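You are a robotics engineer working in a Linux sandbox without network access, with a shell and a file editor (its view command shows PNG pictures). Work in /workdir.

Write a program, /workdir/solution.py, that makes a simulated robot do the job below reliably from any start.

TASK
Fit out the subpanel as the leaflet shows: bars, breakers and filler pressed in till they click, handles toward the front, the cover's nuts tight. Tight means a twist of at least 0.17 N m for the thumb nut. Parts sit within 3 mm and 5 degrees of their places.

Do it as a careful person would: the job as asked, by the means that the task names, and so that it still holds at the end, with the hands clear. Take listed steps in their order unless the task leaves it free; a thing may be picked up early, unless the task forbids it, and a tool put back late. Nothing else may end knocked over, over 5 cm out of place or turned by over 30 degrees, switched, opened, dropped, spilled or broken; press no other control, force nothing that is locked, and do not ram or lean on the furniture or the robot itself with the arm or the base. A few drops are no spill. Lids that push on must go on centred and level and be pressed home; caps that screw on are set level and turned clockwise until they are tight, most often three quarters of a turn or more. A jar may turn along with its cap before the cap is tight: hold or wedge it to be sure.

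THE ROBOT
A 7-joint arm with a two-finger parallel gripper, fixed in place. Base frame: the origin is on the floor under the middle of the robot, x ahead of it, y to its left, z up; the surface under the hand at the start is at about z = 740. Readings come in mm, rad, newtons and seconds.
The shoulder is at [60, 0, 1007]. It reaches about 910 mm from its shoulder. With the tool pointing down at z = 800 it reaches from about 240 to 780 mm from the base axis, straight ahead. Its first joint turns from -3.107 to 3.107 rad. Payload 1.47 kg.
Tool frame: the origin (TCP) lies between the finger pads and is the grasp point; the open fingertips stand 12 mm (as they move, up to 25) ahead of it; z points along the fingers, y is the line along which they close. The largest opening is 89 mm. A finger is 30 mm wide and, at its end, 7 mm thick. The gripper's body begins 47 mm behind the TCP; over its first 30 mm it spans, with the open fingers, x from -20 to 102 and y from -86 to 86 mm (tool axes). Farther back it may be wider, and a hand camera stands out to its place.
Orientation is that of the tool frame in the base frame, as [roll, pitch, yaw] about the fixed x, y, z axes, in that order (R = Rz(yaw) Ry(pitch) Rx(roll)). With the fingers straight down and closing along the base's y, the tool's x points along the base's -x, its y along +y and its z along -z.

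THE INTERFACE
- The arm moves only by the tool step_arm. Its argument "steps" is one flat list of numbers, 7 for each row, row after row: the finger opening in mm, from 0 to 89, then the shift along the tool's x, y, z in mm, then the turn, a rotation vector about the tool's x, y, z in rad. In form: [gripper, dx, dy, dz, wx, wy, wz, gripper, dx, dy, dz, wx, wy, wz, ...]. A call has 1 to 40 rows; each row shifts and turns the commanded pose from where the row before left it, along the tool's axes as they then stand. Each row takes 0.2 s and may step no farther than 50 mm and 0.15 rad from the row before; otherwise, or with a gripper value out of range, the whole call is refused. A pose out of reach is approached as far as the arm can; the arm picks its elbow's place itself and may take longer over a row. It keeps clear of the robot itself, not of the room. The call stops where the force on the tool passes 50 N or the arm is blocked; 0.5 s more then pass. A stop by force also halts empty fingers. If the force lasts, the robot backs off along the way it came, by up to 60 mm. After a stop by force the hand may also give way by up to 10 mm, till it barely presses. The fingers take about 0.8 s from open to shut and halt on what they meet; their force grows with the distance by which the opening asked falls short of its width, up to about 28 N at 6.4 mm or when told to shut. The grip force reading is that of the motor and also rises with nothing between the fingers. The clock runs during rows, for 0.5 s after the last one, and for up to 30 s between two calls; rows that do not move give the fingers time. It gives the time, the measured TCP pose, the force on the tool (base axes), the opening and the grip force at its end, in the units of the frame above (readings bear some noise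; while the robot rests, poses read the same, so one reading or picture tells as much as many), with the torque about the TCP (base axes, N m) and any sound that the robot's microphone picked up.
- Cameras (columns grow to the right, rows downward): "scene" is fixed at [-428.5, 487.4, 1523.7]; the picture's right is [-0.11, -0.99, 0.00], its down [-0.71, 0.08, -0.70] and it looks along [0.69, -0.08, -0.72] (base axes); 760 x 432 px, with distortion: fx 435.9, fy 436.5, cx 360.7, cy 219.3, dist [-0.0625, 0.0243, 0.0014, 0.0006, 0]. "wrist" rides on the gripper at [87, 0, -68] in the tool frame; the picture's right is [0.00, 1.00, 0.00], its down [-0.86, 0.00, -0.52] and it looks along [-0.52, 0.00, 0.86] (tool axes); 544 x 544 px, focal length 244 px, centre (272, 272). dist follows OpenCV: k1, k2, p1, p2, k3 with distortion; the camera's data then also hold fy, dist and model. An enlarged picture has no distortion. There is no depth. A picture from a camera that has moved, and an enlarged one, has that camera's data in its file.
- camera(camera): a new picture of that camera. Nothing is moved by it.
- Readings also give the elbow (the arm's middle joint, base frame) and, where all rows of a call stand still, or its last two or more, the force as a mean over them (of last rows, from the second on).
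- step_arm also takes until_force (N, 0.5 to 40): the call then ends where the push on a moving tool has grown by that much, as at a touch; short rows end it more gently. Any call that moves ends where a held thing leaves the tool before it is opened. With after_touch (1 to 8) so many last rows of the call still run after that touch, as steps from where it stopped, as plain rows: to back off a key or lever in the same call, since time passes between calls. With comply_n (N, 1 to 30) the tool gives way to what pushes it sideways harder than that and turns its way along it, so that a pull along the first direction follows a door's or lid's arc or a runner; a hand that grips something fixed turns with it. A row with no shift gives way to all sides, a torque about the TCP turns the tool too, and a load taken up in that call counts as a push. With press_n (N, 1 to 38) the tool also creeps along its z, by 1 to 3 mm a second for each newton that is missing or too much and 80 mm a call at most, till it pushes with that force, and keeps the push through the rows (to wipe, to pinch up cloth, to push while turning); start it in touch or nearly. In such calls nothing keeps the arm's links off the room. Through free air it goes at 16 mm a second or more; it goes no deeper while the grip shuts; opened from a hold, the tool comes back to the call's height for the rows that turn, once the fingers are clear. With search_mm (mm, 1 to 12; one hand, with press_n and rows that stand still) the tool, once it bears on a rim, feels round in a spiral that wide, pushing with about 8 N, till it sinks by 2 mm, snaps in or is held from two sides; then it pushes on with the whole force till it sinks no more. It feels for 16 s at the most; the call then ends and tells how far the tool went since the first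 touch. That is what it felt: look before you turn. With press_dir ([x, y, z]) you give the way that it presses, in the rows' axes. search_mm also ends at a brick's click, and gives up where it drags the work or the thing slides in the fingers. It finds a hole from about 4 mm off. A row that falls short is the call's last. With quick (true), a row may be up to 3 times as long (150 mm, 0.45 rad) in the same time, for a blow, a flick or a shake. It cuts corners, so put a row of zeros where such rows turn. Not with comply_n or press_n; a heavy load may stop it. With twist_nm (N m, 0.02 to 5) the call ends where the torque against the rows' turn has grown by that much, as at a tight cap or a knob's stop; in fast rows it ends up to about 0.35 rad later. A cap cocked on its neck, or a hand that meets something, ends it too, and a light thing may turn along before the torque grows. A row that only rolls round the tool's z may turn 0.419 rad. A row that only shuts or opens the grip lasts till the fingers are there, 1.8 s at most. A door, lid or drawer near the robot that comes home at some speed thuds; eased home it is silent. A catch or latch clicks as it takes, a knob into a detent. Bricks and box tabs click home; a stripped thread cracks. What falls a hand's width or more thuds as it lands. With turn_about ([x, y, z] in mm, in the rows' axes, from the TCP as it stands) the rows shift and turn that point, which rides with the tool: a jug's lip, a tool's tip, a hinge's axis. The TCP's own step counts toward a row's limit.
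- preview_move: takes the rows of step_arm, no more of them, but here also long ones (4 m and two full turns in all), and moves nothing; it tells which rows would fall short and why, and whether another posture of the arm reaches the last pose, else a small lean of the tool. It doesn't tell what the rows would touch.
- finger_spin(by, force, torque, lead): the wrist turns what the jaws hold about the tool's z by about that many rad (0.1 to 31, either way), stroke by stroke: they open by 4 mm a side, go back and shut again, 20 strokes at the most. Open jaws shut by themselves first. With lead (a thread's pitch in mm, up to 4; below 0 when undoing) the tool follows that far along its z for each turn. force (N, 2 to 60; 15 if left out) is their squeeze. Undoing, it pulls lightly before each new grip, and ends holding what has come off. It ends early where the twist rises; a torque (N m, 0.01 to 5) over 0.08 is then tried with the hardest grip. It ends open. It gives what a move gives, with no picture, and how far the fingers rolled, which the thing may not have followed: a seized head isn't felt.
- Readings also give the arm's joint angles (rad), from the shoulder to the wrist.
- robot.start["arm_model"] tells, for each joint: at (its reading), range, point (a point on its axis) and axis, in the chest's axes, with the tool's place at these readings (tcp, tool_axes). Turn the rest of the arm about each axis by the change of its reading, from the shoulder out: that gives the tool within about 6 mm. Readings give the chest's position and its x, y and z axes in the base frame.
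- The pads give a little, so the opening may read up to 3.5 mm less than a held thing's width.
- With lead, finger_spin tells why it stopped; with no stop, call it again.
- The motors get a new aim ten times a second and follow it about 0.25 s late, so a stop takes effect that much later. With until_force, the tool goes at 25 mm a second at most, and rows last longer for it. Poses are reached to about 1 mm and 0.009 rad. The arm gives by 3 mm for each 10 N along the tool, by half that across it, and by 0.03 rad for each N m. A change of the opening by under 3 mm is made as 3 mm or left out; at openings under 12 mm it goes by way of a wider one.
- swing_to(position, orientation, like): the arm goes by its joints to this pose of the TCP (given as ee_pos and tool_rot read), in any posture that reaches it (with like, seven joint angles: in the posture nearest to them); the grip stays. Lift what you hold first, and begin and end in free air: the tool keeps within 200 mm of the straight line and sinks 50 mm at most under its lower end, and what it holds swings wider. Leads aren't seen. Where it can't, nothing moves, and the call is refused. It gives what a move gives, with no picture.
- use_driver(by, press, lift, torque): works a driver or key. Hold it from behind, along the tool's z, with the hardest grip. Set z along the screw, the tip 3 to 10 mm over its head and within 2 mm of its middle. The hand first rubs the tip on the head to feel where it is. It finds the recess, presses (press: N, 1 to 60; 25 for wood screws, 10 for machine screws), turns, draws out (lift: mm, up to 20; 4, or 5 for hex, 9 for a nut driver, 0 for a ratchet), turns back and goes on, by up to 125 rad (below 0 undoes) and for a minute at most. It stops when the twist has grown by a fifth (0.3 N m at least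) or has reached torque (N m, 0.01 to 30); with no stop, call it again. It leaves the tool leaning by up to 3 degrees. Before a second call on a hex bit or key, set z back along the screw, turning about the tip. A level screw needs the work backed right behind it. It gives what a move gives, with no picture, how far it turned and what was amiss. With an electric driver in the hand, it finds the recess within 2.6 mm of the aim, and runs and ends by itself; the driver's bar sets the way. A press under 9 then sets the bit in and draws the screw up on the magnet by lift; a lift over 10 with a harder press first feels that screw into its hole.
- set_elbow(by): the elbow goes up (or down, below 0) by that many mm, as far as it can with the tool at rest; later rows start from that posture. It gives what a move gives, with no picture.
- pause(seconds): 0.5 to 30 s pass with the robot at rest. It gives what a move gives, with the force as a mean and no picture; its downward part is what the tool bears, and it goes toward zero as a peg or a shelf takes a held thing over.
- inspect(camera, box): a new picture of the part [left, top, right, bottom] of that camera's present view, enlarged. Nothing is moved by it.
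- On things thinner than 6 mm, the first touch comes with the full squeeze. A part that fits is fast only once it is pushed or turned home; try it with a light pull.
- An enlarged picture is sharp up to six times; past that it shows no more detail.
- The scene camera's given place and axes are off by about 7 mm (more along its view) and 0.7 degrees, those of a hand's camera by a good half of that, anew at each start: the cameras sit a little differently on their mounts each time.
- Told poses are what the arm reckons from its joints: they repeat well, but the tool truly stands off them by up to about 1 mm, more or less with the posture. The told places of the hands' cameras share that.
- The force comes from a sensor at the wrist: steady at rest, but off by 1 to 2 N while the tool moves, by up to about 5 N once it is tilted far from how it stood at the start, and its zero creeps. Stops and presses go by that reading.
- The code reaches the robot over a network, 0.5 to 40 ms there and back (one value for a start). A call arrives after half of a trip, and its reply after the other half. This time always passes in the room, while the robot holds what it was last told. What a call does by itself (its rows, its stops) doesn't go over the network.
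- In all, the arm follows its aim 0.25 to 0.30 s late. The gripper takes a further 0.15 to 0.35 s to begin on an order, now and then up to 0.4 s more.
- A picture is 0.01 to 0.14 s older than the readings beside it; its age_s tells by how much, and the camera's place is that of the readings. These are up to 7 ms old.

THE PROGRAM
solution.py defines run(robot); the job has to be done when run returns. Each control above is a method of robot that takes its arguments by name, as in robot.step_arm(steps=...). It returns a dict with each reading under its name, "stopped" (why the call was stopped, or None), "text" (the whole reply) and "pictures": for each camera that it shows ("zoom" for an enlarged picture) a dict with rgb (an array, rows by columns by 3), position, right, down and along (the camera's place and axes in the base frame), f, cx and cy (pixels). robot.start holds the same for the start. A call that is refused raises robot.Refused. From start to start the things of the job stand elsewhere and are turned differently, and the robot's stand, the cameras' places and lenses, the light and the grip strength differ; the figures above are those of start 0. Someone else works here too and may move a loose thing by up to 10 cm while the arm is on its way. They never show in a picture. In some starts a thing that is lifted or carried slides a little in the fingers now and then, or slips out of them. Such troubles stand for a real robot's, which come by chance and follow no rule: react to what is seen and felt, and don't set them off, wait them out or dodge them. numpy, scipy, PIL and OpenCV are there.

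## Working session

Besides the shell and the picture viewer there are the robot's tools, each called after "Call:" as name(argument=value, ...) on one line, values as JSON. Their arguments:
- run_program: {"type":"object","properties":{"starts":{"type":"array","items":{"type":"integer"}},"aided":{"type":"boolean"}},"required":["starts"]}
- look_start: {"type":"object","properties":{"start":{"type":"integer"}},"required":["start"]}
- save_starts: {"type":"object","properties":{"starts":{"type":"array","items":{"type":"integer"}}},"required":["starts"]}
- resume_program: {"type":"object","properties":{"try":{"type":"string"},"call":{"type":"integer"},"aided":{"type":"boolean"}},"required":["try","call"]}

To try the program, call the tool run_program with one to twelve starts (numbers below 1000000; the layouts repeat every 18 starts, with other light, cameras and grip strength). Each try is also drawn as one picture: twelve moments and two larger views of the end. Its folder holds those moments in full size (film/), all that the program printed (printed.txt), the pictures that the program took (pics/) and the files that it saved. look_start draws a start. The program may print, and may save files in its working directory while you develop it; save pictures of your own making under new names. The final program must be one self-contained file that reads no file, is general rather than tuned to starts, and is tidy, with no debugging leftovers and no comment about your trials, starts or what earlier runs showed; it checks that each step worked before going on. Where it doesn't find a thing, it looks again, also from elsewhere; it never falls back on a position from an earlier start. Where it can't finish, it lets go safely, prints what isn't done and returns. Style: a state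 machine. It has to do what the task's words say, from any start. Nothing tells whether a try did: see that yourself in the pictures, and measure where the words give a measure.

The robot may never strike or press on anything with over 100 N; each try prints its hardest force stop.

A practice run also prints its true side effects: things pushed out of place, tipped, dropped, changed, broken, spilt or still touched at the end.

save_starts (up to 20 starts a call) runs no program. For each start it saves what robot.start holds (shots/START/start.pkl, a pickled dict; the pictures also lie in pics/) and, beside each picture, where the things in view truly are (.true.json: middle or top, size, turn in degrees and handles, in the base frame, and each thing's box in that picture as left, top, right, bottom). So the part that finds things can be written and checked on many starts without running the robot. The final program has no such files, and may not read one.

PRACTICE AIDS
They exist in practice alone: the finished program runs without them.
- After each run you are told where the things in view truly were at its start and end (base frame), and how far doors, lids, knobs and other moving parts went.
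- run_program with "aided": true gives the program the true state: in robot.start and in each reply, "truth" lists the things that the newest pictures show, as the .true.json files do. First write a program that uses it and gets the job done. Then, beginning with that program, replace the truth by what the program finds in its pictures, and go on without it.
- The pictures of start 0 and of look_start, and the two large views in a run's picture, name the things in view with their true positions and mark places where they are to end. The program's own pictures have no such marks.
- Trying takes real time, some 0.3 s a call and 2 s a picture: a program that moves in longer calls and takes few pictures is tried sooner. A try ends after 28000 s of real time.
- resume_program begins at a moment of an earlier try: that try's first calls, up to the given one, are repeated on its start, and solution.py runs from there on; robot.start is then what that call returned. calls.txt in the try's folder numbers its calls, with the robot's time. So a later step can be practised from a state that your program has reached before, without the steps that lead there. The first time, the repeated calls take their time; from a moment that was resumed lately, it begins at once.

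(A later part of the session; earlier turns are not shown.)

View /tmp/m.png

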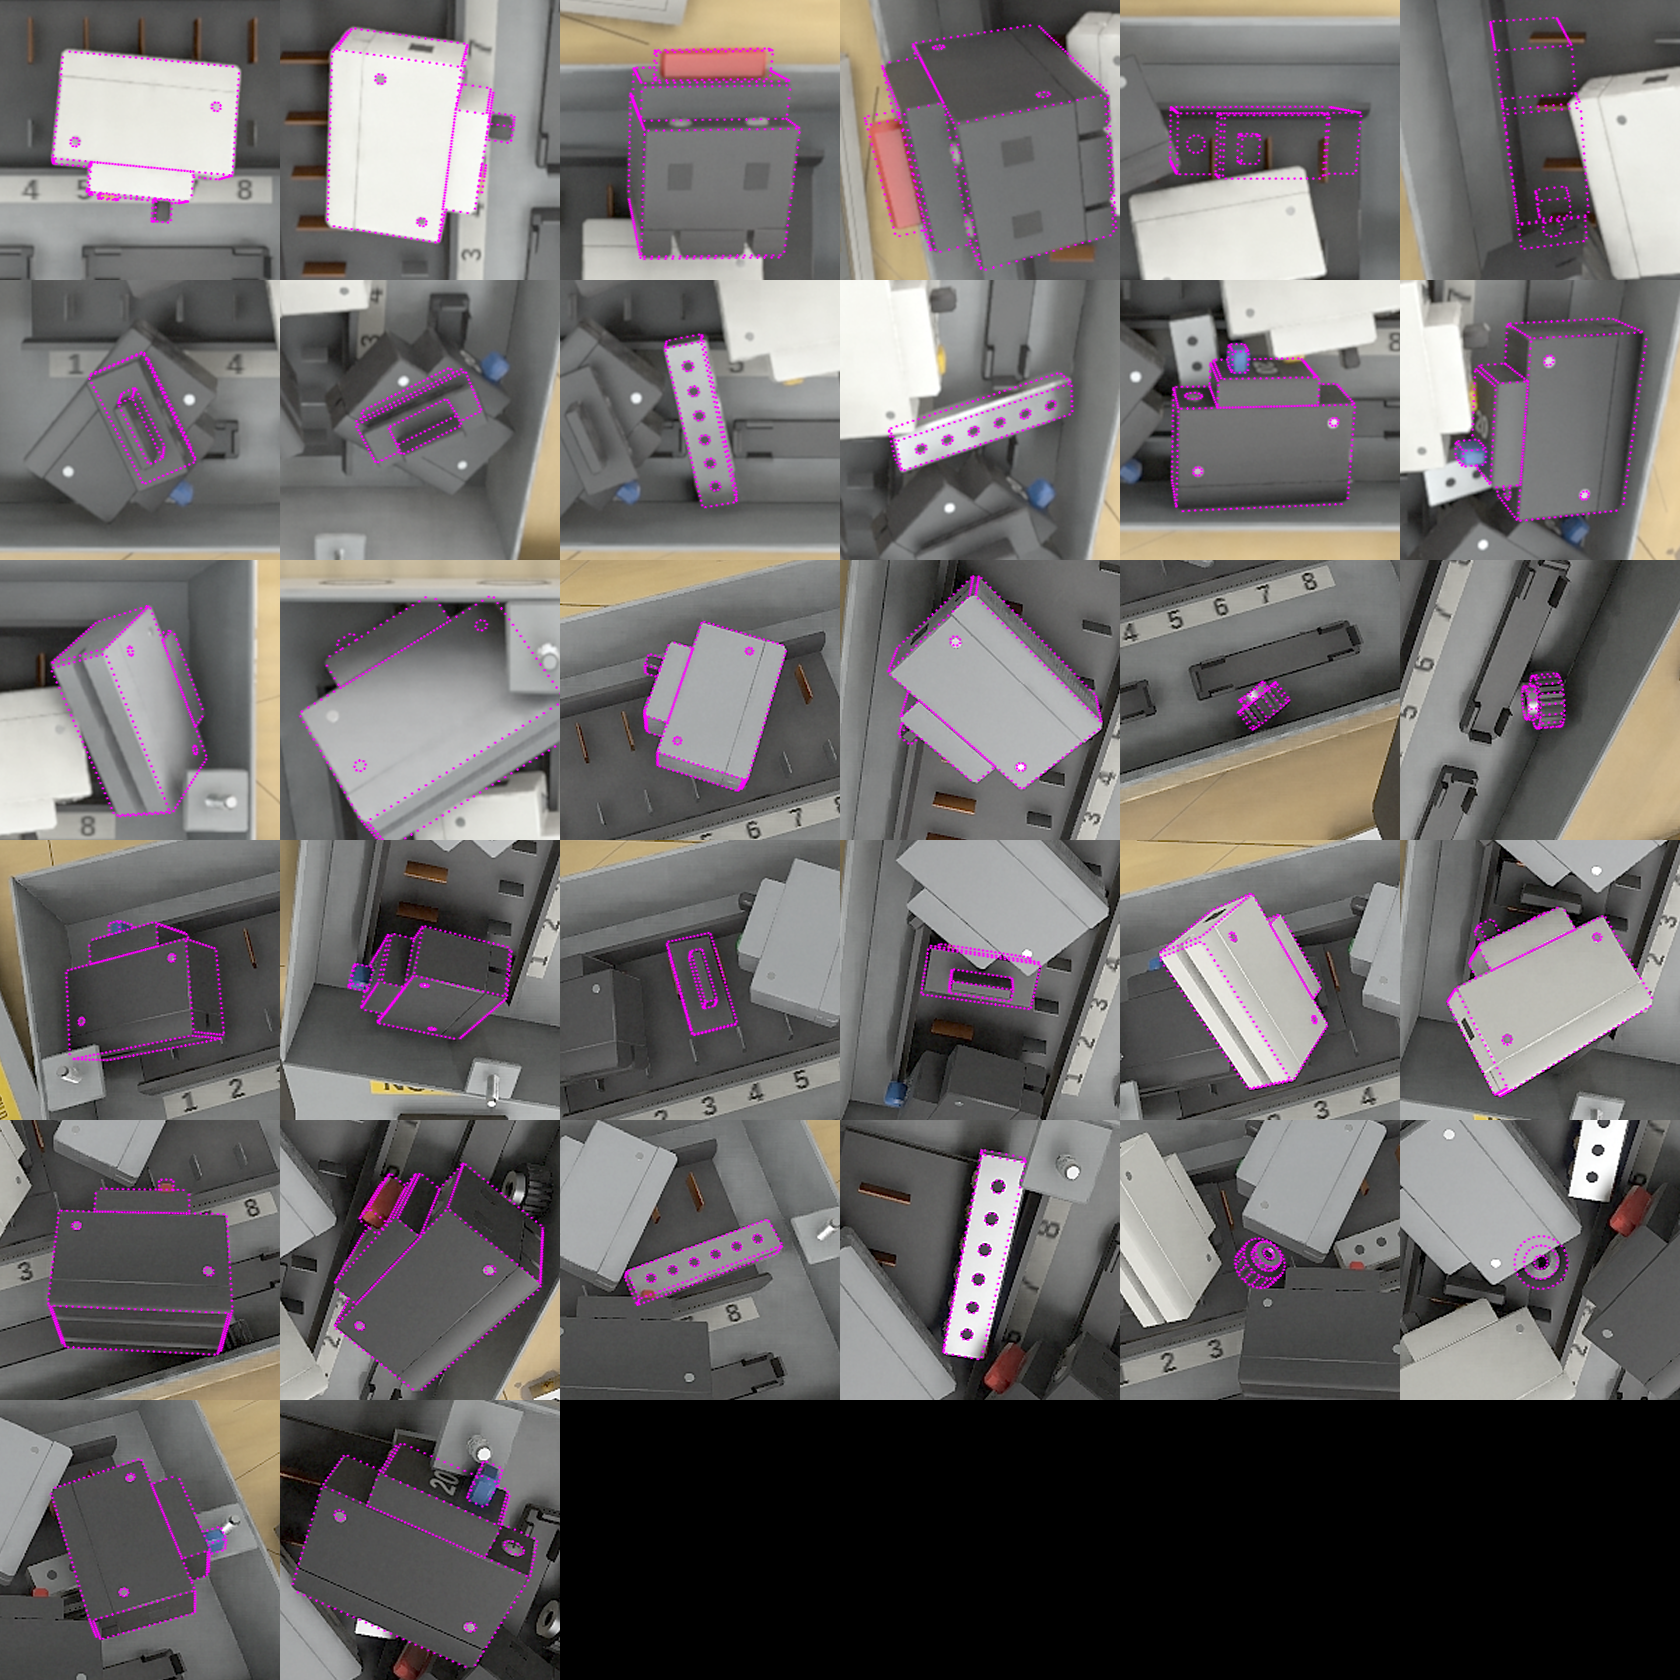

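```bash
cd /workdir; ls; wc -l src/*.py dev/*.py; cat build.sh; cat src/a_geom.py src/b_models.py
```

```text
__pycache__
build.sh
dev
pics
runs
shots
solution.py
src
start0
   245 src/a_geom.py
   134 src/b_models.py
   311 src/c_vision.py
   183 src/d_arm.py
   241 src/e_scene.py
   122 src/f_seek.py
   314 src/g_plan.py
   406 src/h_job.py
    70 dev/ba.py
    60 dev/base.py
     7 dev/calls.py
    25 dev/collect.py
    42 dev/drops.py
    16 dev/e1.py
    48 dev/kin.py
    60 dev/lib.py
    45 dev/log.py
    54 dev/meas.py
    13 dev/mont.py
     6 dev/sub.py
    54 dev/x.py
  2456 total
#!/bin/bash
# build.sh [extra files]: concatenates the modules into solution.py
cd /workdir; cat src/[a-y]_*.py "$@" > solution.py; python -m py_compile solution.py && wc -l solution.py
"""Fits out the kitchen subpanel as its leaflet shows.

The hand's camera finds the box and the parts by fitting their shapes to its pictures. A state
machine then takes the parts in the leaflet's order: it looks at a part, stands it up or brings
it within reach if need be, takes it, measures how it sits in the fingers, and presses it in
till it clicks (or, for a nut, runs it down till it is tight).

Lengths are in mm, angles in rad; a pose is a 4 x 4 matrix. The panel frame has its origin on
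the bench under the middle of the box, x along the slots from 1 to 8, y to the back, z up.
"""
import itertools
from dataclasses import dataclass, replace
from functools import cached_property, lru_cache

import cv2
import numpy as np
from scipy import ndimage
from scipy.optimize import least_squares
from scipy.spatial import ConvexHull
from scipy.spatial.transform import Rotation

# ---------------------------------------------------------------- poses

EX, EY, EZ = np.eye(3)
DEG = np.pi / 180


def pose(position=(0, 0, 0), rotation=None):
    T = np.eye(4)
    T[:3, 3] = position
    if rotation is not None:
        T[:3, :3] = rotation
    return T


def shift(x=0.0, y=0.0, z=0.0):
    return pose((x, y, z))


def turn(vector):
    return pose(rotation=cv2.Rodrigues(np.asarray(vector, float))[0])


def flat(x, y, z, yaw):
    return shift(x, y, z) @ turn(EZ * yaw)


def inverse(T):
    return pose(-T[:3, :3].T @ T[:3, 3], T[:3, :3].T)


def apply(T, points):
    return np.asarray(points, float) @ T[:3, :3].T + T[:3, 3]


def twist(six):
    """The pose made of a shift and a rotation vector."""
    return shift(*six[:3]) @ turn(six[3:])


def rotation_vector(T):
    return Rotation.from_matrix(T[:3, :3]).as_rotvec()


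def unit(vector):
    return np.asarray(vector, float) / np.linalg.norm(vector)


def heading(vector):
    return np.arctan2(vector[1], vector[0])


def level(angle):
    return np.array([np.cos(angle), np.sin(angle), 0.0])


def leaning(side, lean=0.0):
    """The hand with its camera toward the level vector side; lean > 0 tips the camera down."""
    z = -EZ * np.cos(lean) - side * np.sin(lean)
    x = side * np.cos(lean) - EZ * np.sin(lean)
    return pose(rotation=np.c_[x, np.cross(z, x), z])


def moved(T, vector):
    return shift(*vector) @ T


def ramp(x, zero, one):
    return np.clip((x - zero) / (one - zero), 0, 1)


# ---------------------------------------------------------------- shapes

class Piece:
    """A convex solid, given by its corners."""

    def __init__(self, corners, paint=None):
        self.corners = np.asarray(corners, float)
        self.paint = paint
        self.hull = ConvexHull(self.corners)
        self.planes = np.unique(self.hull.equations.round(5), axis=0)
        self.low, self.high = self.corners.min(0), self.corners.max(0)

    def edges(self):
        """Each sharp edge, as its two ends and the normals of its two faces."""
        hull = self.hull
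        for i, (face, others) in enumerate(zip(hull.simplices, hull.neighbors)):
            for k, j in enumerate(others):
                normals = hull.equations[[i, j], :3]
                if i < j and normals[0] @ normals[1] < 0.999:
                    yield (*self.corners[np.delete(face, k)], *normals)

    def hides(self, eye, points):
        """Whether the solid lies between the eye and each point."""
        start = self.planes[:, :3] @ eye + self.planes[:, 3] + 0.12
        slope = (points - eye) @ self.planes[:, :3].T
        t = -start / np.where(np.abs(slope) < 1e-9, 1e-9, slope)
        enter = np.where(slope < 0, t, 0).max(1)
        leave = np.where(slope >= 0, t, 1).min(1)
        return np.maximum(enter, 0) < np.minimum(leave, 1)

    def distance(self, points):
        """A lower bound of each point's distance; below 0 inside."""
        faces = (points @ self.planes[:, :3].T + self.planes[:, 3]).max(1)
        beyond = np.maximum(np.maximum(self.low - points, points - self.high), 0)
        return np.where(faces > 0, np.maximum(faces, np.linalg.norm(beyond, axis=1)), faces)


def block(xs, ys, zs, paint=None):
    return Piece(list(itertools.product(xs, ys, zs)), paint)


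def prism(xs, profile, paint=None):
    """A profile in y and z, drawn out along x."""
    return Piece([(x, y, z) for x in xs for y, z in profile], paint)


def circle(centre, radius, normal=EZ, n=12):
    a = unit(np.cross(normal, EY if abs(normal[1]) < 0.9 else EX))
    angles = np.arange(n) * 2 * np.pi / n
    return centre + radius * (np.outer(np.cos(angles), a) + np.outer(np.sin(angles), np.cross(normal, a)))


def rectangle(xs, ys, z):
    return np.array([(xs[0], ys[0], z), (xs[1], ys[0], z), (xs[1], ys[1], z), (xs[0], ys[1], z)], float)


def both(a):
    return (-a, a)


@dataclass
class Mark:
    """A flat, convex patch on a surface: a label, a hole, a screw's head."""
    outline: np.ndarray
    normal: np.ndarray
    paint: str = None
    weight: float = 1.0


TONES = {'black': -1, 'white': 1, 'light': 1}


class Shape:
    """Solid pieces and marks, with sample points along the edges that a camera can make out.

    Pieces without a paint only hide things and stand in the way."""

    def __init__(self, pieces, marks=(), step=2.5):
        self.pieces, self.marks = pieces, marks
        self.corners = np.vstack([p.corners for p in pieces])
        self.low, self.high = self.corners.min(0), self.corners.max(0)
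        self.middle, self.radius = (self.low + self.high) / 2, np.linalg.norm(self.high - self.low) / 2
        lines = [(a, b, left, right, left + right, 1.0, p.paint, True)
                 for p in pieces if p.paint for a, b, left, right in p.edges() if np.linalg.norm(b - a) > 2.5]
        lines += [(a, b, m.normal, m.normal, (a + b) / 2 - m.outline.mean(0), m.weight, m.paint, False)
                  for m in marks for a, b in zip(m.outline, np.roll(m.outline, 1, 0))]
        rows = []
        for a, b, left, right, outward, weight, paint, solid in lines:
            n = max(1, round(np.linalg.norm(b - a) / step))
            rows += [np.r_[a + (b - a) * (i + 0.5) / n, unit(b - a), left, right, unit(outward),
                           weight, TONES.get(paint, 0), solid] for i in range(n)]
        rows = np.array(rows).reshape(-1, 18)
        self.points, self.tangents, self.left, self.right, self.outward = np.split(rows[:, :15], 5, axis=1)
        self.weights, self.tones, self.solid = rows[:, 15], rows[:, 16], rows[:, 17] > 0

    def hides(self, eye, points):
        hidden = np.zeros(len(points), bool)
        for piece in self.pieces:
            hidden |= piece.hides(eye, points)
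        return hidden

    def distance(self, points):
        return np.min([piece.distance(points) for piece in self.pieces], axis=0)

    @cached_property
    def swatches(self):
        """For each paint, points well within the faces that show it, and the normals there."""
        faces = [(mark.paint, mark.outline, mark.normal) for mark in self.marks]
        faces += [(piece.paint, piece.corners[np.abs(piece.corners @ plane[:3] + plane[3]) < 0.01], plane[:3])
                  for piece in self.pieces for plane in piece.planes]
        found = {}
        for paint, face, normal in faces:
            if paint and np.sort(np.ptp(face, axis=0))[1] > 3:
                offsets = face - face.mean(0)
                points = face.mean(0) + 0.8 * (offsets - np.clip(offsets, -4, 4))
                found.setdefault(paint, []).append(np.c_[points, np.tile(normal, (len(face), 1))])
        return {paint: np.split(np.vstack(rows), 2, axis=1) for paint, rows in found.items()}

    @cached_property
    def sparse(self):
        """The numbers of a few edge samples that aren't buried, and some inner points, from the middle."""
        free = np.flatnonzero((self.distance(self.points + self.outward + 0.5 * self.left + 0.5 * self.right) > 0.2) & self.solid)
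        body = self.pieces[0].corners
        inner = body.mean(0) + 0.7 * (body[::len(body) // 12 + 1] - body.mean(0))
        return free[np.linspace(0, len(free) - 1, 64).astype(int)], np.vstack([inner, body.mean(0)]) - self.middle

    @cached_property
    def hulls(self):
        """The pieces' corners as one array, and the normals of all their faces."""
        most = max(len(piece.corners) for piece in self.pieces)
        normals = np.vstack([piece.planes[:, :3] for piece in self.pieces])
        normals *= np.sign(normals @ (0.31, 0.57, 0.76))[:, None]
        return (np.array([np.resize(piece.corners, (most, 3)) for piece in self.pieces]),
                np.unique(normals.round(4), axis=0))


def gap(one, other, rise=0.0):
    """A lower bound of the distance between two solids (shape, pose), while the first one rises."""
    (a, A), (b, B) = one, other
    apart = apply(B, b.middle) - apply(A, a.middle)
    apart[2] -= np.clip(apart[2], 0, rise)
    rough = np.linalg.norm(apart) - a.radius - b.radius
    if rough > 25:
        return rough
    edges = np.cross(np.vstack([A[:3, :3].T, EZ])[:, None], np.vstack([B[:3, :3].T, EZ])).reshape(-1, 3)
    lengths = np.linalg.norm(edges, axis=1)
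    axes = np.vstack([a.hulls[1] @ A[:3, :3].T, b.hulls[1] @ B[:3, :3].T, (edges / (lengths[:, None] + 1e-9))[lengths > 0.01]])
    first, second = apply(A, a.hulls[0]) @ axes.T, apply(B, b.hulls[0]) @ axes.T
    low, high = first.min(1) + rise * np.minimum(axes[:, 2], 0), first.max(1) + rise * np.maximum(axes[:, 2], 0)
    return np.maximum(low[:, None] - second.max(1), second.min(1) - high[:, None]).max(2).min()


def lowest(shape, T):
    return apply(T, shape.corners)[:, 2].min()

# ---------------------------------------------------------------- the things of the job

BENCH_Z = 740.0
SLOT_PITCH, SLOT_Y, PAN_Z = 25.4, 26.5, 21.0
HOLDER_X, HOLDER_Y = 55.0, -60.0
STUD_X, STUD_Y, STUD_Z, RIM_Z = 124.0, -10.0, 83.0, 70.0
SHOULDER_Z, NOSE_Z, NOSE_LENGTH, BREAKER_LENGTH = 45.5, 57.8, 42.0, 74.0
HANDLE_Y, COVER_STAND, SCREW_PITCH = -36.0, 18.0, 12.0


def slot_x(number):
    return (number - 4.5) * SLOT_PITCH


def breaker_shape(poles, body, handle, button=None):
    """Origin under the middle of the foot; the handle sits toward -y."""
    half = poles * SLOT_PITCH / 2 - 0.35
    end, nose = BREAKER_LENGTH / 2, NOSE_LENGTH / 2
    grip = 5.5 if poles == 1 else 20.0
    pieces = [
        prism(both(half), [(s * y, z) for s in both(1)
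                           for y, z in ((end - 1.5, 0), (end, 1.5), (end, SHOULDER_Z))], body),
        prism(both(half), [(s * y, z) for s in both(1)
                           for y, z in ((nose, SHOULDER_Z), (nose, NOSE_Z - 1.2), (nose - 1.2, NOSE_Z))], body),
        block(both(grip - 0.3), (-14.3, -7.7), (NOSE_Z, 67.0), handle)]
    if button:
        pieces.append(block(both(5.8), (8.3, 15.9), (NOSE_Z, NOSE_Z + 1.6), button))
    marks = [Mark(circle((x, -29.5, SHOULDER_Z + 0.5), 3.7), EZ)
             for x in (np.arange(poles) - (poles - 1) / 2) * SLOT_PITCH]
    marks += [Mark(circle((s * half, y, z), 2.0, s * EX, 8), s * EX, None, 0.7)
              for s in both(1) for y, z in ((-28.5, 17.7), (28.5, 38.0))]
    return Shape(pieces, marks)


def bar_shape():
    xs = (np.arange(6) - 2.5) * SCREW_PITCH
    marks = [Mark(circle((x, s * 5, 8), 2.5, s * EY, 8), s * EY, 'black', 1.5) for x in xs for s in both(1)]
    marks += [Mark(circle((x, 0, 16.6), 3.2, EZ, 8), EZ) for x in xs]
    return Shape([block(both(40), both(5), (0, 16), 'metal')], marks)


def nut_shape():
    head, boss = (Piece(np.vstack([circle((0, 0, z), radius, n=n) for z in zs]), paint)
                  for radius, zs, n, paint in ((12.0, (4.2, 14.3), 16, 'black'), (7.6, (0, 4.2), 12, 'metal')))
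    return Shape([head, boss], [Mark(circle((0, 0, z), 3.0), s * EZ, None, 1.5) for s, z in ((1, 14.4), (-1, -0.1))])


def filler_shape():
    return Shape([block(both(12), both(26), (5, 7.3), 'black'), block(both(11.5), both(21.5), (0, 5), 'black'),
                  block(both(3), both(14), (7.3, 19.6), 'black')], step=2.0)


def cover_shape():
    """Origin under the middle of the sheet."""
    pieces = [block(both(144), both(99), (0, 2), 'grey'),
              block(both(35), (HANDLE_Y - 4, HANDLE_Y + 4), (2, 21.5), 'black')]
    marks = [Mark(rectangle(both(102.2), (4.5, 48.4), 2), EZ),
             Mark(rectangle(both(101.8), (56, 68.7), 2), EZ, 'white'),
             Mark(rectangle(both(50), (-87.3, -57.3), 2), EZ, 'yellow')]
    marks += [Mark(circle((x, STUD_Y, 2), 3.5), EZ, None) for x in both(STUD_X)]
    return Shape(pieces, marks, step=5.0)


def box_shape():
    pieces = [block(both(155), both(109), (0, 12)), block(both(140), both(94), (12, 15)),
              block(both(107.5), (-16, 69), (15, PAN_Z), 'black'),
              block(both(107.5), (-16, -12), (PAN_Z, 35)), block(both(107.5), (65, 69), (PAN_Z, 35))]
    marks = [Mark(rectangle(both(101.6), (-31, -18.7), 15), EZ, 'white', 2.0),
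             Mark(rectangle(both(137.7), both(91.9), 69.3), EZ, 'black', 0.7)]
    for s in both(1):
        bracket = (s * 112, s * 138), (STUD_Y - 11.9, STUD_Y + 11.9)
        pieces += [block((s * 138, s * 140), both(94), (15, 69.2)),
                   block(both(140), (s * 92, s * 94), (15, 69.2)),
                   block(*bracket, (66.5, 68.4)),
                   block((s * STUD_X - 3, s * STUD_X + 3), (STUD_Y - 3, STUD_Y + 3), (68.4, STUD_Z)),
                   block((s * 11.5, s * 98.5), (HOLDER_Y - 8.7, HOLDER_Y + 8.7), (15, PAN_Z), 'black')]
        pieces += [block((s * x, s * (x + 17)), (HOLDER_Y - 8, HOLDER_Y + 8), (PAN_Z, 29)) for x in (12, 81)]
        marks.append(Mark(rectangle(*bracket, 68.4), EZ, 'light', 2.0))
    pieces += [block(slot_x(n) + np.array(both(1)), ys, (PAN_Z, 31)) for n in range(1, 9) for ys in ((-5, 7.5), (34, 55))]
    return Shape(pieces, marks, step=4.0)


def board_shape(width):
    """Room for a leaning board; origin at the left end of its bottom edge."""
    return Shape([prism((-10, width + 10), [(-4, 0), (-4, 14), (165, 275), (400, 275), (400, 0)])])


SHAPES = {
    'double breaker': breaker_shape(2, 'black', 'red'),
    'single breaker': breaker_shape(1, 'black', 'blue'),
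    'arc fault breaker': breaker_shape(1, 'grey', 'black', 'green'),
    'ground fault breaker': breaker_shape(1, 'white', 'black', 'yellow'),
    'terminal bar': bar_shape(),
    'thumb nut': nut_shape(),
    'filler plate': filler_shape(),
    'panel cover': cover_shape(),
}
BOX = box_shape()
STAND = Shape([block(both(165), both(120), (0, COVER_STAND))])

# ---------------------------------------------------------------- the hand

OPEN = 89.0
CAMERA_PITCH = 0.5435
CAMERA = shift(86.5, 0.0, -67.5) @ turn(-EY * CAMERA_PITCH) @ turn(EZ * np.pi / 2)


def tip_reach(opening):
    """How far the fingertips stand ahead of the TCP; the fingers swing on 55 mm links."""
    return float(np.sqrt(55 ** 2 - (opening / 2 - 9) ** 2) - 29.5)


@lru_cache(maxsize=None)
def finger_shape(opening):
    y, z = opening / 2, tip_reach(opening)
    pieces = []
    for s in both(1):
        pieces += [block(both(15), (s * y, s * (y + 7)), (z - 38, z)),
                   block(both(9), (s * (y + 6), s * (y + 11.5)), (z - 40, z - 7)),
                   prism(both(11), [(s * a, b) for a, b in (
                       (y + 4, z - 38), (y + 15, z - 38), (y + 34, z - 59), (y + 42, z - 76), (y + 40, z - 84),
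                       (35, -95), (min(y + 3, 13), -72), (y + 3, z - 48))])]
    return Shape(pieces)


PALM = Shape([
    Piece([(s * x, t * y, z) for s in both(1) for t in both(1)
           for x, y, z in ((19, 46, -47), (38, 52, -120), (40, 44, -150))]),
    block((-66, -25), both(22), (-130, -82)),
    Piece([(x, y, z) for y in both(24) for x, z in ((72, -72), (101, -53), (116, -80), (86, -100))]),
    Piece([(x, y, z) for y in both(8) for x, z in ((35, -128), (35, -108), (90, -95), (85, -80))]),
])
```

```bash
cd /workdir; cat src/c_vision.py src/d_arm.py
```

```text
# ---------------------------------------------------------------- pictures

BENCH_TINT = np.array([0.18, 0.0, -0.42])
SHADE = 0.4  # how much darker an upright face is than a level one
PAINTS = {
    'wood': lambda light, yellow, red: (ramp(yellow, 0.18, 0.3) * ramp(yellow, 0.75, 0.62) * ramp(light, -1.0, -0.7)
                                        * ramp(yellow - red, 0.07, 0.14) * ramp(red, -0.05, 0.05)),
    'black': lambda light, yellow, red: ramp(light, -0.1, -0.55),
    'grey': lambda light, yellow, red: ramp(light, -0.65, -0.35) * ramp(light, 0.22, 0.05) * ramp(yellow, 0.35, 0.2),
    'white': lambda light, yellow, red: ramp(light, 0.0, 0.22) * ramp(yellow, 0.35, 0.2),
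    'metal': lambda light, yellow, red: ramp(light, -0.9, -0.5) * ramp(yellow, 0.35, 0.2),
    'yellow': lambda light, yellow, red: ramp(yellow, 0.42, 0.7),
    'blue': lambda light, yellow, red: ramp(yellow, -0.08, -0.35),
    'red': lambda light, yellow, red: ramp(red, 0.25, 0.6),
    'green': lambda light, yellow, red: ramp(red, -0.08, -0.3),
}


class View:
    """A picture of the hand's camera. mount is how the camera sits off its nominal pose."""

    def __init__(self, picture, tool, opening, mount):
        self.rgb = np.ascontiguousarray(picture['rgb'][..., :3])
        self.camera = tool @ CAMERA @ mount
        self.f = float(picture['f'])
        self.centre = np.array([picture['cx'], picture['cy']], float) - 0.5
        self.tool, self.opening = tool, round(opening)
        self.size = np.array(self.rgb.shape[1::-1])
        self.hand = np.minimum(cv2.distanceTransform(1 - self.draw_hand(), cv2.DIST_L2, 3), 1e4) * 110 / self.f
        self.smooth = cv2.GaussianBlur(self.rgb.astype(np.float32), (0, 0), 0.8) + 14
        self.logs = np.log(self.smooth)

    @cached_property
    def colours(self):
        """Each pixel's brightness against the bench's, its yellowness and its redness."""
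        red, green, blue = np.moveaxis(self.logs, 2, 0)
        bench = (red - blue > 0.25) & (red > green) & (red - green < 0.35) & ~self.hand_mask()
        usual = np.median(self.logs[bench], axis=0) if bench.mean() > 0.02 else self.logs.mean() + BENCH_TINT
        red, green, blue = np.moveaxis(self.logs - usual + BENCH_TINT, 2, 0)
        return np.dstack([green, green - blue, red - green]).astype(np.float32)

    @cached_property
    def wood(self):
        return cv2.morphologyEx(PAINTS['wood'](*np.moveaxis(self.colours, 2, 0)), cv2.MORPH_OPEN, np.ones((3, 3)))

    def pixels(self, local):
        """The pixels of points given in the camera's frame."""
        return self.centre + self.f * local[..., :2] / np.maximum(local[..., 2:], 1.0)

    def project(self, points):
        return self.pixels(apply(inverse(self.camera), points))

    def inside(self, pixels, border=3):
        return ((pixels > border) & (pixels < self.size - 1 - border)).all(-1)

    def outline(self, T, corners):
        """The outline of a convex solid in the picture, for drawing with 3 bits of fraction."""
        pixels = np.clip(self.project(apply(T, corners)), -4000, 4000)
        return cv2.convexHull(np.round(pixels * 8).astype(np.int32))

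    def draw(self, canvas, T, shape, value=1):
        for piece in shape.pieces:
            if apply(inverse(self.camera) @ T, piece.corners)[:, 2].min() > 1:
                cv2.fillConvexPoly(canvas, self.outline(T, piece.corners), value, shift=3)
        return canvas

    def blank(self):
        return np.zeros(self.rgb.shape[:2], np.uint8)

    def draw_hand(self):
        mask = self.draw(self.blank(), self.tool, finger_shape(self.opening))
        mask[max(0, int(self.centre[1] + 0.72 * self.f)):] = 1
        return mask

    def hand_mask(self, margin=4.0):
        """Where the hand hides the view; the margin is in mm at the fingertips."""
        return self.hand <= margin

    def shows(self, shape, T, points, others=(), margin=3.0):
        """Which points of a shape at T are in the picture and hidden by nothing."""
        placed = apply(T, points)
        pixels = self.project(placed)
        shown = self.inside(pixels)
        column, row = np.round(pixels[shown]).astype(int).T
        shown[shown] = self.hand[row, column] > margin
        for solid, where in [(shape, T), *others]:
            to_solid = inverse(where)
            if shown.any():
                shown[shown] = ~solid.hides(apply(to_solid, self.camera[:3, 3]), apply(to_solid, placed[shown]))
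        return shown


def sample(image, pixels, border=0):
    """The image's values at an array of pixels (rows x columns x 2)."""
    pixels = pixels.astype(np.float32)
    return cv2.remap(image, pixels[..., 0], pixels[..., 1], cv2.INTER_LINEAR,
                     borderMode=cv2.BORDER_CONSTANT, borderValue=(border,) * 3)


def plan_grid(frame, xs, ys, cell, z=0.0):
    """Base-frame points of a raster that lies level in frame; columns run along x."""
    x, y = np.meshgrid(np.arange(*xs, cell), np.arange(*ys, cell))
    return apply(frame, np.stack([x, y, np.full_like(x, z, dtype=float)], -1))


# ---------------------------------------------------------------- fitting a shape to edges

class EdgeFit:
    """Finds the numbers x for which a shape's edges lie on the edges in some views.

    place(x, view) gives the shape's pose in that view's camera frame; x starts at 0, and
    spread is how far each number is expected to be off."""

    STEP = 0.5

    def __init__(self, shape, views, place, spread, others=(), margin=3.0):
        self.shape, self.views, self.place, self.others = shape, views, place, others
        self.spread = np.asarray(spread, float)
        self.x = np.zeros(len(spread))
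        self.margin = margin
        self.support = self.seen = 0.0
        self.information = np.eye(len(spread))

    def visible(self, view, T):
        """The weight of each edge sample in this view, 0 where it is hidden, and its tone."""
        shape = self.shape
        sight = inverse(T)[:3, 3] - shape.points
        sight /= np.linalg.norm(sight, axis=1)[:, None]
        a, b = (sight * shape.left).sum(1), (sight * shape.right).sum(1)
        inner = shape.solid & (np.minimum(a, b) > 0.05)
        weights = shape.weights * np.where(inner, 0.5, 1.0) * (np.maximum(a, b) > np.where(shape.solid, 0.02, 0.25))
        facing = weights > 0
        weights[facing] *= view.shows(shape, view.camera @ T, shape.points[facing], self.others, self.margin)
        return weights, shape.tones * ~inner

    def measure(self, reach):
        """Edge strength across each visible sample, and how x moves the sample that way."""
        found = []
        n = int(reach / self.STEP) + 2
        for view in self.views:
            T = self.place(self.x, view)
            weights, tones = self.visible(view, T)
            i = np.flatnonzero(weights)
            if len(i) < 5:
                continue
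            points = self.shape.points[i]
            local = apply(T, points)
            pixels = view.pixels(local)
            along = view.pixels(apply(T, points + self.shape.tangents[i])) - pixels
            length = np.linalg.norm(along, axis=1)[:, None] + 1e-9
            across = along[:, ::-1] * (1, -1) / length
            scale = view.f / local[:, 2:]
            slopes = [((view.pixels(apply(self.place(self.x + d, view), points)) - pixels) * across / scale).sum(1)
                      for d in np.diag(self.spread * 1e-3)]
            line = pixels[:, None] + (across * scale)[:, None] * (np.arange(-n, n + 1) * self.STEP)[:, None]
            values = sum(sample(view.smooth, line + k * along[:, None]) for k in (-0.7, 0, 0.7))
            around = ndimage.uniform_filter1d(values.mean(2), 25, axis=1)[:, 1:-1] + 1
            rise = (values[:, 2:] - values[:, :-2]) * (np.maximum(1, 1.5 / scale) / around)[..., None]
            outward = ((view.pixels(apply(T, points + self.shape.outward[i])) - pixels) * across).sum(1)
            likely = rise.sum(2) * (outward * tones[i])[:, None] <= 0
            strength = np.linalg.norm(rise, axis=2) * likely * view.inside(line[:, 1:-1], 2)
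            found.append((strength, np.array(slopes).T * 1e3, weights[i] * np.minimum(1, 2 * length / scale)[:, 0]))
        return [np.concatenate(part) for part in zip(*found)] if found else None

    def search(self, axes, reach):
        """Tries a grid of changes, given in spreads as one list of values for each number."""
        found = self.measure(reach)
        if found is None:
            return self
        strength, slopes, weights = found
        every = slice(None, None, len(weights) // 600 + 1)
        merit = ndimage.maximum_filter1d(strength / (strength + 0.15), 3, axis=1)[every]
        merit = np.pad(merit * weights[every, None], ((0, 0), (1, 1)))
        axes = list(axes) + [[0]] * (len(self.x) - len(axes))
        grid = np.array(list(itertools.product(*axes)), np.float32)
        totals = []
        for chunk in np.array_split(grid, len(grid) // 2000 + 1):
            bins = np.rint(chunk @ slopes[every].T.astype(np.float32) / self.STEP).astype(int) + merit.shape[1] // 2
            totals.append(merit[np.arange(len(merit)), np.clip(bins, 0, merit.shape[1] - 1)].sum(1))
        self.x = self.x + grid[np.argmax(np.concatenate(totals))] * self.spread
        return self

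    def refine(self, widths=(1.2, 0.8, 0.6, 0.5)):
        """Draws the samples to the nearest strong edges, within ever smaller widths."""
        for width in widths:
            found = self.measure(3 * width + 0.5)
            if found is None:
                self.support = self.seen = 0.0
                break
            strength, slopes, weights = found
            before, here, after = strength[:, :-2], strength[:, 1:-1], strength[:, 2:]
            offsets = (np.arange(here.shape[1]) - here.shape[1] // 2) * self.STEP
            offsets = offsets + self.STEP * (after - before) / (2 * np.maximum(2 * here - before - after, 1e-6))
            merit = np.where((here >= before) & (here > after), here ** 2 / (here ** 2 + 0.08 ** 2), 0)
            change, rows = np.zeros(len(self.x)), np.arange(len(weights))
            for _ in range(5):
                miss = offsets - (slopes @ change)[:, None]
                pull = merit * np.exp(-0.5 * (miss / width) ** 2)
                best = (pull * np.sqrt(here)).argmax(1)
                w = weights * pull[rows, best] / width ** 2
                self.information = slopes.T @ (slopes * w[:, None]) + np.eye(len(change))
                change = np.linalg.solve(self.information, slopes.T @ (w * offsets[rows, best]) - self.x / self.spread)
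            self.x = self.x + change * self.spread
            self.seen = weights.sum()
            self.support = float(weights @ pull.max(1) / self.seen)
        return self


def steps(reach, step):
    return np.arange(-reach, reach + 1e-9, step)


def slide(T, shape, x):
    """T shifted along the bench, turned about the shape's middle and raised."""
    middle = apply(T, shape.middle)
    return flat(*(middle + (x[0], x[1], x[3])), x[2]) @ moved(T, -middle)


def fit_resting(shape, T, views, others=(), reach=5.0, lift=0.15):
    """The pose of a thing that rests near T, and the fit that gave it."""
    fit = EdgeFit(shape, views, lambda x, view: inverse(view.camera) @ slide(T, shape, x),
                  (reach, reach, reach / shape.radius, lift), others)
    if reach > 6:
        fit.search([steps(1, 0.125)] * 3, 2.4 * reach)
    fit.search([steps(min(1, 4 / reach), 0.8 / reach)] * 3 + [steps(1, 0.25) if lift > 1 else [0]], 10).refine()
    return slide(T, shape, fit.x), fit


def fit_free(shape, T, views, others=()):
    """The pose of a thing that lies near T at any angle, and the fit that gave it."""
    def place(x):
        return T @ shift(*shape.middle) @ twist(x) @ shift(*-shape.middle)

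    fit = EdgeFit(shape, views, lambda x, view: inverse(view.camera) @ place(x), [3] * 3 + [4 / shape.radius] * 3, others)
    fit.refine((2.2, 1.6, 1.2, 0.8, 0.6, 0.5))
    return place(fit.x), fit


def slipped(x):
    """How a thing can move between the pads: along the tool's x and z, and about its y."""
    return twist((x[0], 0, x[1], 0, x[2], 0))


def fit_held(shape, held, view):
    """How far a thing has slipped from its pose held in the tool's frame, and the fit that gave it."""
    to_camera = inverse(view.camera) @ view.tool
    fit = EdgeFit(shape, [view], lambda x, _: to_camera @ slipped(x) @ held, (3, 3, 0.05), margin=2.0)
    fit.search([steps(2, 0.2), steps(2, 0.2), steps(2, 0.4)], 12).refine()
    return fit.x, fit


# ---------------------------------------------------------------- finding the box

def spot_box(view):
    """The box's rough pose, by the dark pan, white strip and holders on its grey floor, and a score."""
    cell, half = 3.0, 56
    x, y = np.meshgrid(*[np.arange(-half, half + 1) * cell] * 2)
    points = plan_grid(shift(*view.camera[:2, 3]), both(600), both(600), cell, BENCH_Z + 18)
    pixels = view.project(points)
    light = sample(view.logs.mean(2), pixels, 4.5) - 4.5
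    yellow = view.logs[..., 0] - view.logs[..., 2] > 0.4
    grey, wood = (sample(np.float32(~view.hand_mask() & mask), pixels) for mask in (~yellow, yellow))
    best = (0.0, None)
    for yaw in np.arange(0, 360, 4) * DEG:
        u, v = x * np.cos(yaw) + y * np.sin(yaw), y * np.cos(yaw) - x * np.sin(yaw)
        pattern = np.zeros(x.shape, np.float32)
        pattern[(abs(u) < 108) & (v > -17) & (v < 69)] = -0.7
        pattern[(abs(u) < 102) & (v > -31) & (v < -18)] = 0.8
        pattern[(abs(abs(u) - HOLDER_X) < 45) & (abs(v - HOLDER_Y) < 9)] = -0.6
        floor = np.float32((abs(u) < 122) & (abs(v) < 78))
        apron = np.float32((abs(u) < 90) & (v > -140) & (v < -125))
        pattern = (pattern - pattern[floor > 0].mean()) * floor
        match, total, squares, greys, woods = (cv2.matchTemplate(a, b, cv2.TM_CCORR) for a, b in (
            (light, pattern), (light, floor), (light ** 2, floor), (grey, floor), (wood, apron)))
        variance = np.maximum(squares - total ** 2 / floor.sum(), 0.02 * floor.sum())
        score = match / np.sqrt(variance * (pattern ** 2).sum()) * (greys / floor.sum()) ** 2
        score *= np.minimum(1, 0.4 + woods / apron.sum())
        row, column = np.unravel_index(score.argmax(), score.shape)
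        if score[row, column] > best[0]:
            best = (float(score[row, column]), flat(*points[row + half, column + half, :2], BENCH_Z, yaw))
    return best[1], best[0]


def sight_box(near, view):
    """The box's pose in a view's camera frame, the weights of its errors, and the edges' support."""
    rough = inverse(view.camera) @ fit_resting(BOX, near, [view], reach=14, lift=5)[0]
    spread = np.array([4, 4, 4, 0.012, 0.012, 0.012])
    fit = EdgeFit(BOX, [view], lambda x, _: rough @ twist(x), spread, margin=6).refine((1.0, 0.7, 0.5))
    doubt = 10 * np.linalg.inv(fit.information) * np.outer(spread, spread) + np.diag([0.3] * 3 + [8e-4] * 3) ** 2
    return rough @ twist(fit.x), np.linalg.inv(np.linalg.cholesky(doubt)), fit.support


def calibrate(near, views):
    """The panel's pose, the camera's mount and the typical misfit, from views of the empty box."""
    sightings = [(view, *sight_box(near, view)) for view in views]
    sightings = [sighting for sighting in sightings if sighting[-1] > 0.45]
    if len(sightings) < 5:
        return near, np.eye(4), np.inf
    panel = flat(*near[:2, 3], BENCH_Z, heading(near[:3, 0]))
    spread = np.array([20, 20, 0.1, 1.5, 4, 4, 4, 0.007, 0.007, 0.007])

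    def misses(x):
        found = [x / spread]
        for view, seen, weights, _ in sightings:
            miss = inverse(seen) @ inverse(view.tool @ CAMERA @ twist(x[4:])) @ slide(panel, BOX, x)
            found.append(weights @ np.r_[miss[:3, 3], rotation_vector(miss)])
        return np.concatenate(found)

    x = least_squares(misses, np.zeros(len(spread)), x_scale=spread, loss='soft_l1', f_scale=1.5).x
    return slide(panel, BOX, x), twist(x[4:]), float(np.abs(misses(x)[len(x):]).mean())


# ---------------------------------------------------------------- the arm

class Setback(Exception):
    """A step didn't work out."""


class NoWay(Setback):
    """A move was not made, because it can't be."""


class Kinematics:
    """The arm's joints, in postures with the elbow about upright."""

    LOW = np.array([-2.3, -1.0, -1.0, 0.65, -2.2, -0.8, -2.93])
    HIGH = np.array([2.3, 1.6, 1.0, 3.0, 2.2, 2.6, 2.93])

    def __init__(self, start):
        model = start['arm_model']
        chest = pose(start['chest position'], np.transpose(start['chest axes']))
        self.at = np.array(model['at'])
        self.points = apply(chest, model['point'])
        self.axes = np.array([unit(chest[:3, :3] @ axis) for axis in model['axis']])
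        self.tool = chest @ pose(model['tcp'], Rotation.from_matrix(np.transpose(model['tool_axes'])).as_matrix())
        self.shoulder = self.points[0]

    def chain(self, joints):
        """The tool's pose, and a point and the axis of each joint."""
        R, t, points, axes = np.eye(3), np.zeros(3), [], []
        for point, axis, angle in zip(self.points, self.axes, joints - self.at):
            points.append(R @ point + t)
            axes.append(R @ axis)
            R = R @ cv2.Rodrigues(axis * angle)[0]
            t = points[-1] - R @ point
        return pose(t, R) @ self.tool, np.array(points), np.array(axes)

    def solve(self, T, near=None):
        """The joints for a pose, well within their ranges, or None."""
        if near is None:
            joints = np.array([heading(T[:3, 3] - 200 * T[:3, 2] - self.shoulder), 0.2, 0, 1.7, 0, 1.2, 0])
            joints[6] = heading(self.chain(joints)[0][:3, :3].T @ T[:3, 0])
        else:
            joints = np.array(near, float)
        for step in range(30):
            now, points, axes = self.chain(joints)
            error = np.r_[(T - now)[:3, 3] / 300, cv2.Rodrigues(T[:3, :3] @ now[:3, :3].T)[0].ravel()]
            if near is None and step == 5:
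                joints[6] = (joints[6] + np.pi) % (2 * np.pi) - np.pi
            if np.abs(error).max() < 1e-3 and step > 5:
                return joints if ((joints > self.LOW) & (joints < self.HIGH)).all() else None
            excess = joints[6] - np.clip(joints[6], -2.8, 2.8)
            wish = -np.array([0, 0, joints[2], 0, joints[4], 0, excess]) * (step < 12)
            ease = np.array([1, 1, 0.05, 1, 0.5, 1, 0.005 if excess and step >= 5 else 1])
            J = np.vstack([np.cross(axes, now[:3, 3] - points).T / 300, axes.T])
            change = wish + ease * (J.T @ np.linalg.solve(J * ease @ J.T + 1e-5 * np.eye(6), error - J @ wish))
            joints += change * min(1, 0.6 / (np.abs(change).max() + 1e-9))
        return None

    def balls(self, joints):
        """The tool's pose, and the centres and radii of balls that hold the forearm and wrist."""
        T, points, axes = self.chain(joints)
        forearm = np.linspace(points[3], points[5], 6)[:5]
        wrist = points[5] + np.outer(both(22), axes[5])
        housing = apply(T, np.outer((-165, -215, -260), EZ))
        return T, np.vstack([forearm, wrist, housing]), np.repeat((75, 56, 47), (5, 2, 3))

    @staticmethod
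    def between(start, goal, step):
        """The postures on the way between two others, so close that no part of the arm goes much over a step."""
        return np.linspace(start, goal, int(np.abs(goal - start) @ (800, 700, 400, 550, 300, 350, 240) / step) + 3)[1:-1]

    def outward(self, point):
        return level(heading(point - self.shoulder))


class Arm:
    """The robot's controls, with its latest readings."""

    def __init__(self, robot):
        self.robot = robot
        self.kinematics = Kinematics(robot.start)
        self.mount = np.eye(4)
        self.grip, self.clicks = OPEN, 0
        self.note(robot.start)
        self.lens = View(robot.start['pictures']['wrist'], self.tool, self.opening, self.mount)

    def note(self, reply):
        self.tool = pose(reply['ee_pos'], Rotation.from_euler('xyz', reply['tool_rot']).as_matrix())
        self.joints = np.array(reply['joint angles'])
        self.force = np.array(reply['wrist_force'])
        self.opening = reply['finger_gap']
        self.stopped = reply['stopped']
        self.clicks += any(line.startswith('heard') and ('snap' in line or 'click' in line)
                           for line in reply['text'].splitlines())

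    def call(self, control, **arguments):
        try:
            self.note(getattr(self.robot, control)(**arguments))
        except self.robot.Refused as refusal:
            raise NoWay(f'{control} was refused: {refusal}') from None

    def rows(self, rows, **options):
        for first in range(0, len(rows), 40):
            steps = [float(v) for row in rows[first:first + 40] for v in (self.grip, *row)]
            self.call('step_arm', steps=steps, **options)
            if self.stopped:
                break

    def stay(self, rows, **options):
        self.rows(np.zeros((rows, 6)), **options)

    def jaws(self, opening):
        self.grip = float(np.clip(opening, 0, OPEN))
        self.stay(1)

    def line(self, T, step=40.0, **options):
        """Moves straight by the difference between T and where the tool stands."""
        change = inverse(self.tool) @ T
        travel, spin = change[:3, 3], rotation_vector(change)
        n = int(max(np.linalg.norm(travel) / step, np.linalg.norm(spin) / 0.12)) + 1
        self.rows([np.r_[turn(-spin * i / n)[:3, :3] @ travel, spin] / n for i in range(n)], **options)

    def off(self, T):
        """How far the tool is from T; a turn counts as the way it makes at 80 mm."""
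        change = inverse(self.tool) @ T
        return max(np.linalg.norm(change[:3, 3]), 80 * np.linalg.norm(rotation_vector(change)))

    def settle(self, T, point=(0, 0, 0), within=0.3):
        """Goes to T in free air and corrects till a point of the tool's frame is where it belongs."""
        if self.off(T) > within:
            self.line(T)
        for _ in range(4):
            error = apply(T, point) - apply(self.tool, point)
            if self.stopped or np.linalg.norm(error) < within:
                break
            self.line(moved(self.tool, error))
        if self.stopped or self.off(T) > 5:
            raise Setback(f'the hand did not get there ({self.stopped})')

    def sink(self, T, step, force=4.0):
        """Goes down to T unless it touches something on the way; tells whether it did."""
        self.line(T, step, until_force=force)
        return bool(self.stopped)

    def press(self, force, rows=8, **options):
        """Pushes straight down."""
        self.stay(rows, press_n=force, press_dir=(-self.tool[2, :3]).tolist(), **options)

    def swing(self, T, joints):
        """Goes to T by the joints; where the robot refuses that, by rows along the same way."""
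        try:
            self.call('swing_to', position=T[:3, 3].tolist(), like=joints.tolist(),
                      orientation=Rotation.from_matrix(T[:3, :3]).as_euler('xyz').tolist())
        except NoWay:
            print('  swing refused')  #dbg
            way = self.kinematics.between(self.joints, joints, 30)
            stops = [self.tool] + [self.kinematics.chain(posture)[0] for posture in way] + [T]
            changes = [inverse(a) @ b for a, b in zip(stops, stops[1:])]
            self.rows([np.r_[change[:3, 3], rotation_vector(change)] for change in changes])
        if self.stopped:
            raise Setback(f'the arm was stopped ({self.stopped})')
        if self.off(T) > 8:
            raise NoWay('the arm fell short')

    def look(self, points=None):
        """A picture of the hand's camera, enlarged to take in the given points."""
        self.call('pause', seconds=0.5)
        if points is None:
            reply = self.robot.camera(camera='wrist')
        else:
            width = self.lens.size.min()
            pixels = np.clip(self.lens.pixels(apply(inverse(self.tool @ CAMERA @ self.mount), points)), 0, width)
            side = int(np.clip(np.ptp(pixels, axis=0).max(), width / 4, width))
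            corner = np.clip((pixels.min(0) + pixels.max(0) - side) / 2, 0, width - side).astype(int)
            reply = self.robot.inspect(camera='wrist', box=np.r_[corner, corner + side].tolist())
        return View(next(iter(reply['pictures'].values())), self.tool, self.opening, self.mount)


def aiming(target, distance, side, lean=-CAMERA_PITCH):
    """The hand's pose in which its camera has the target in the middle of its picture."""
    T = leaning(side, lean)
    return moved(T, target - apply(T @ CAMERA, EZ * distance))
```

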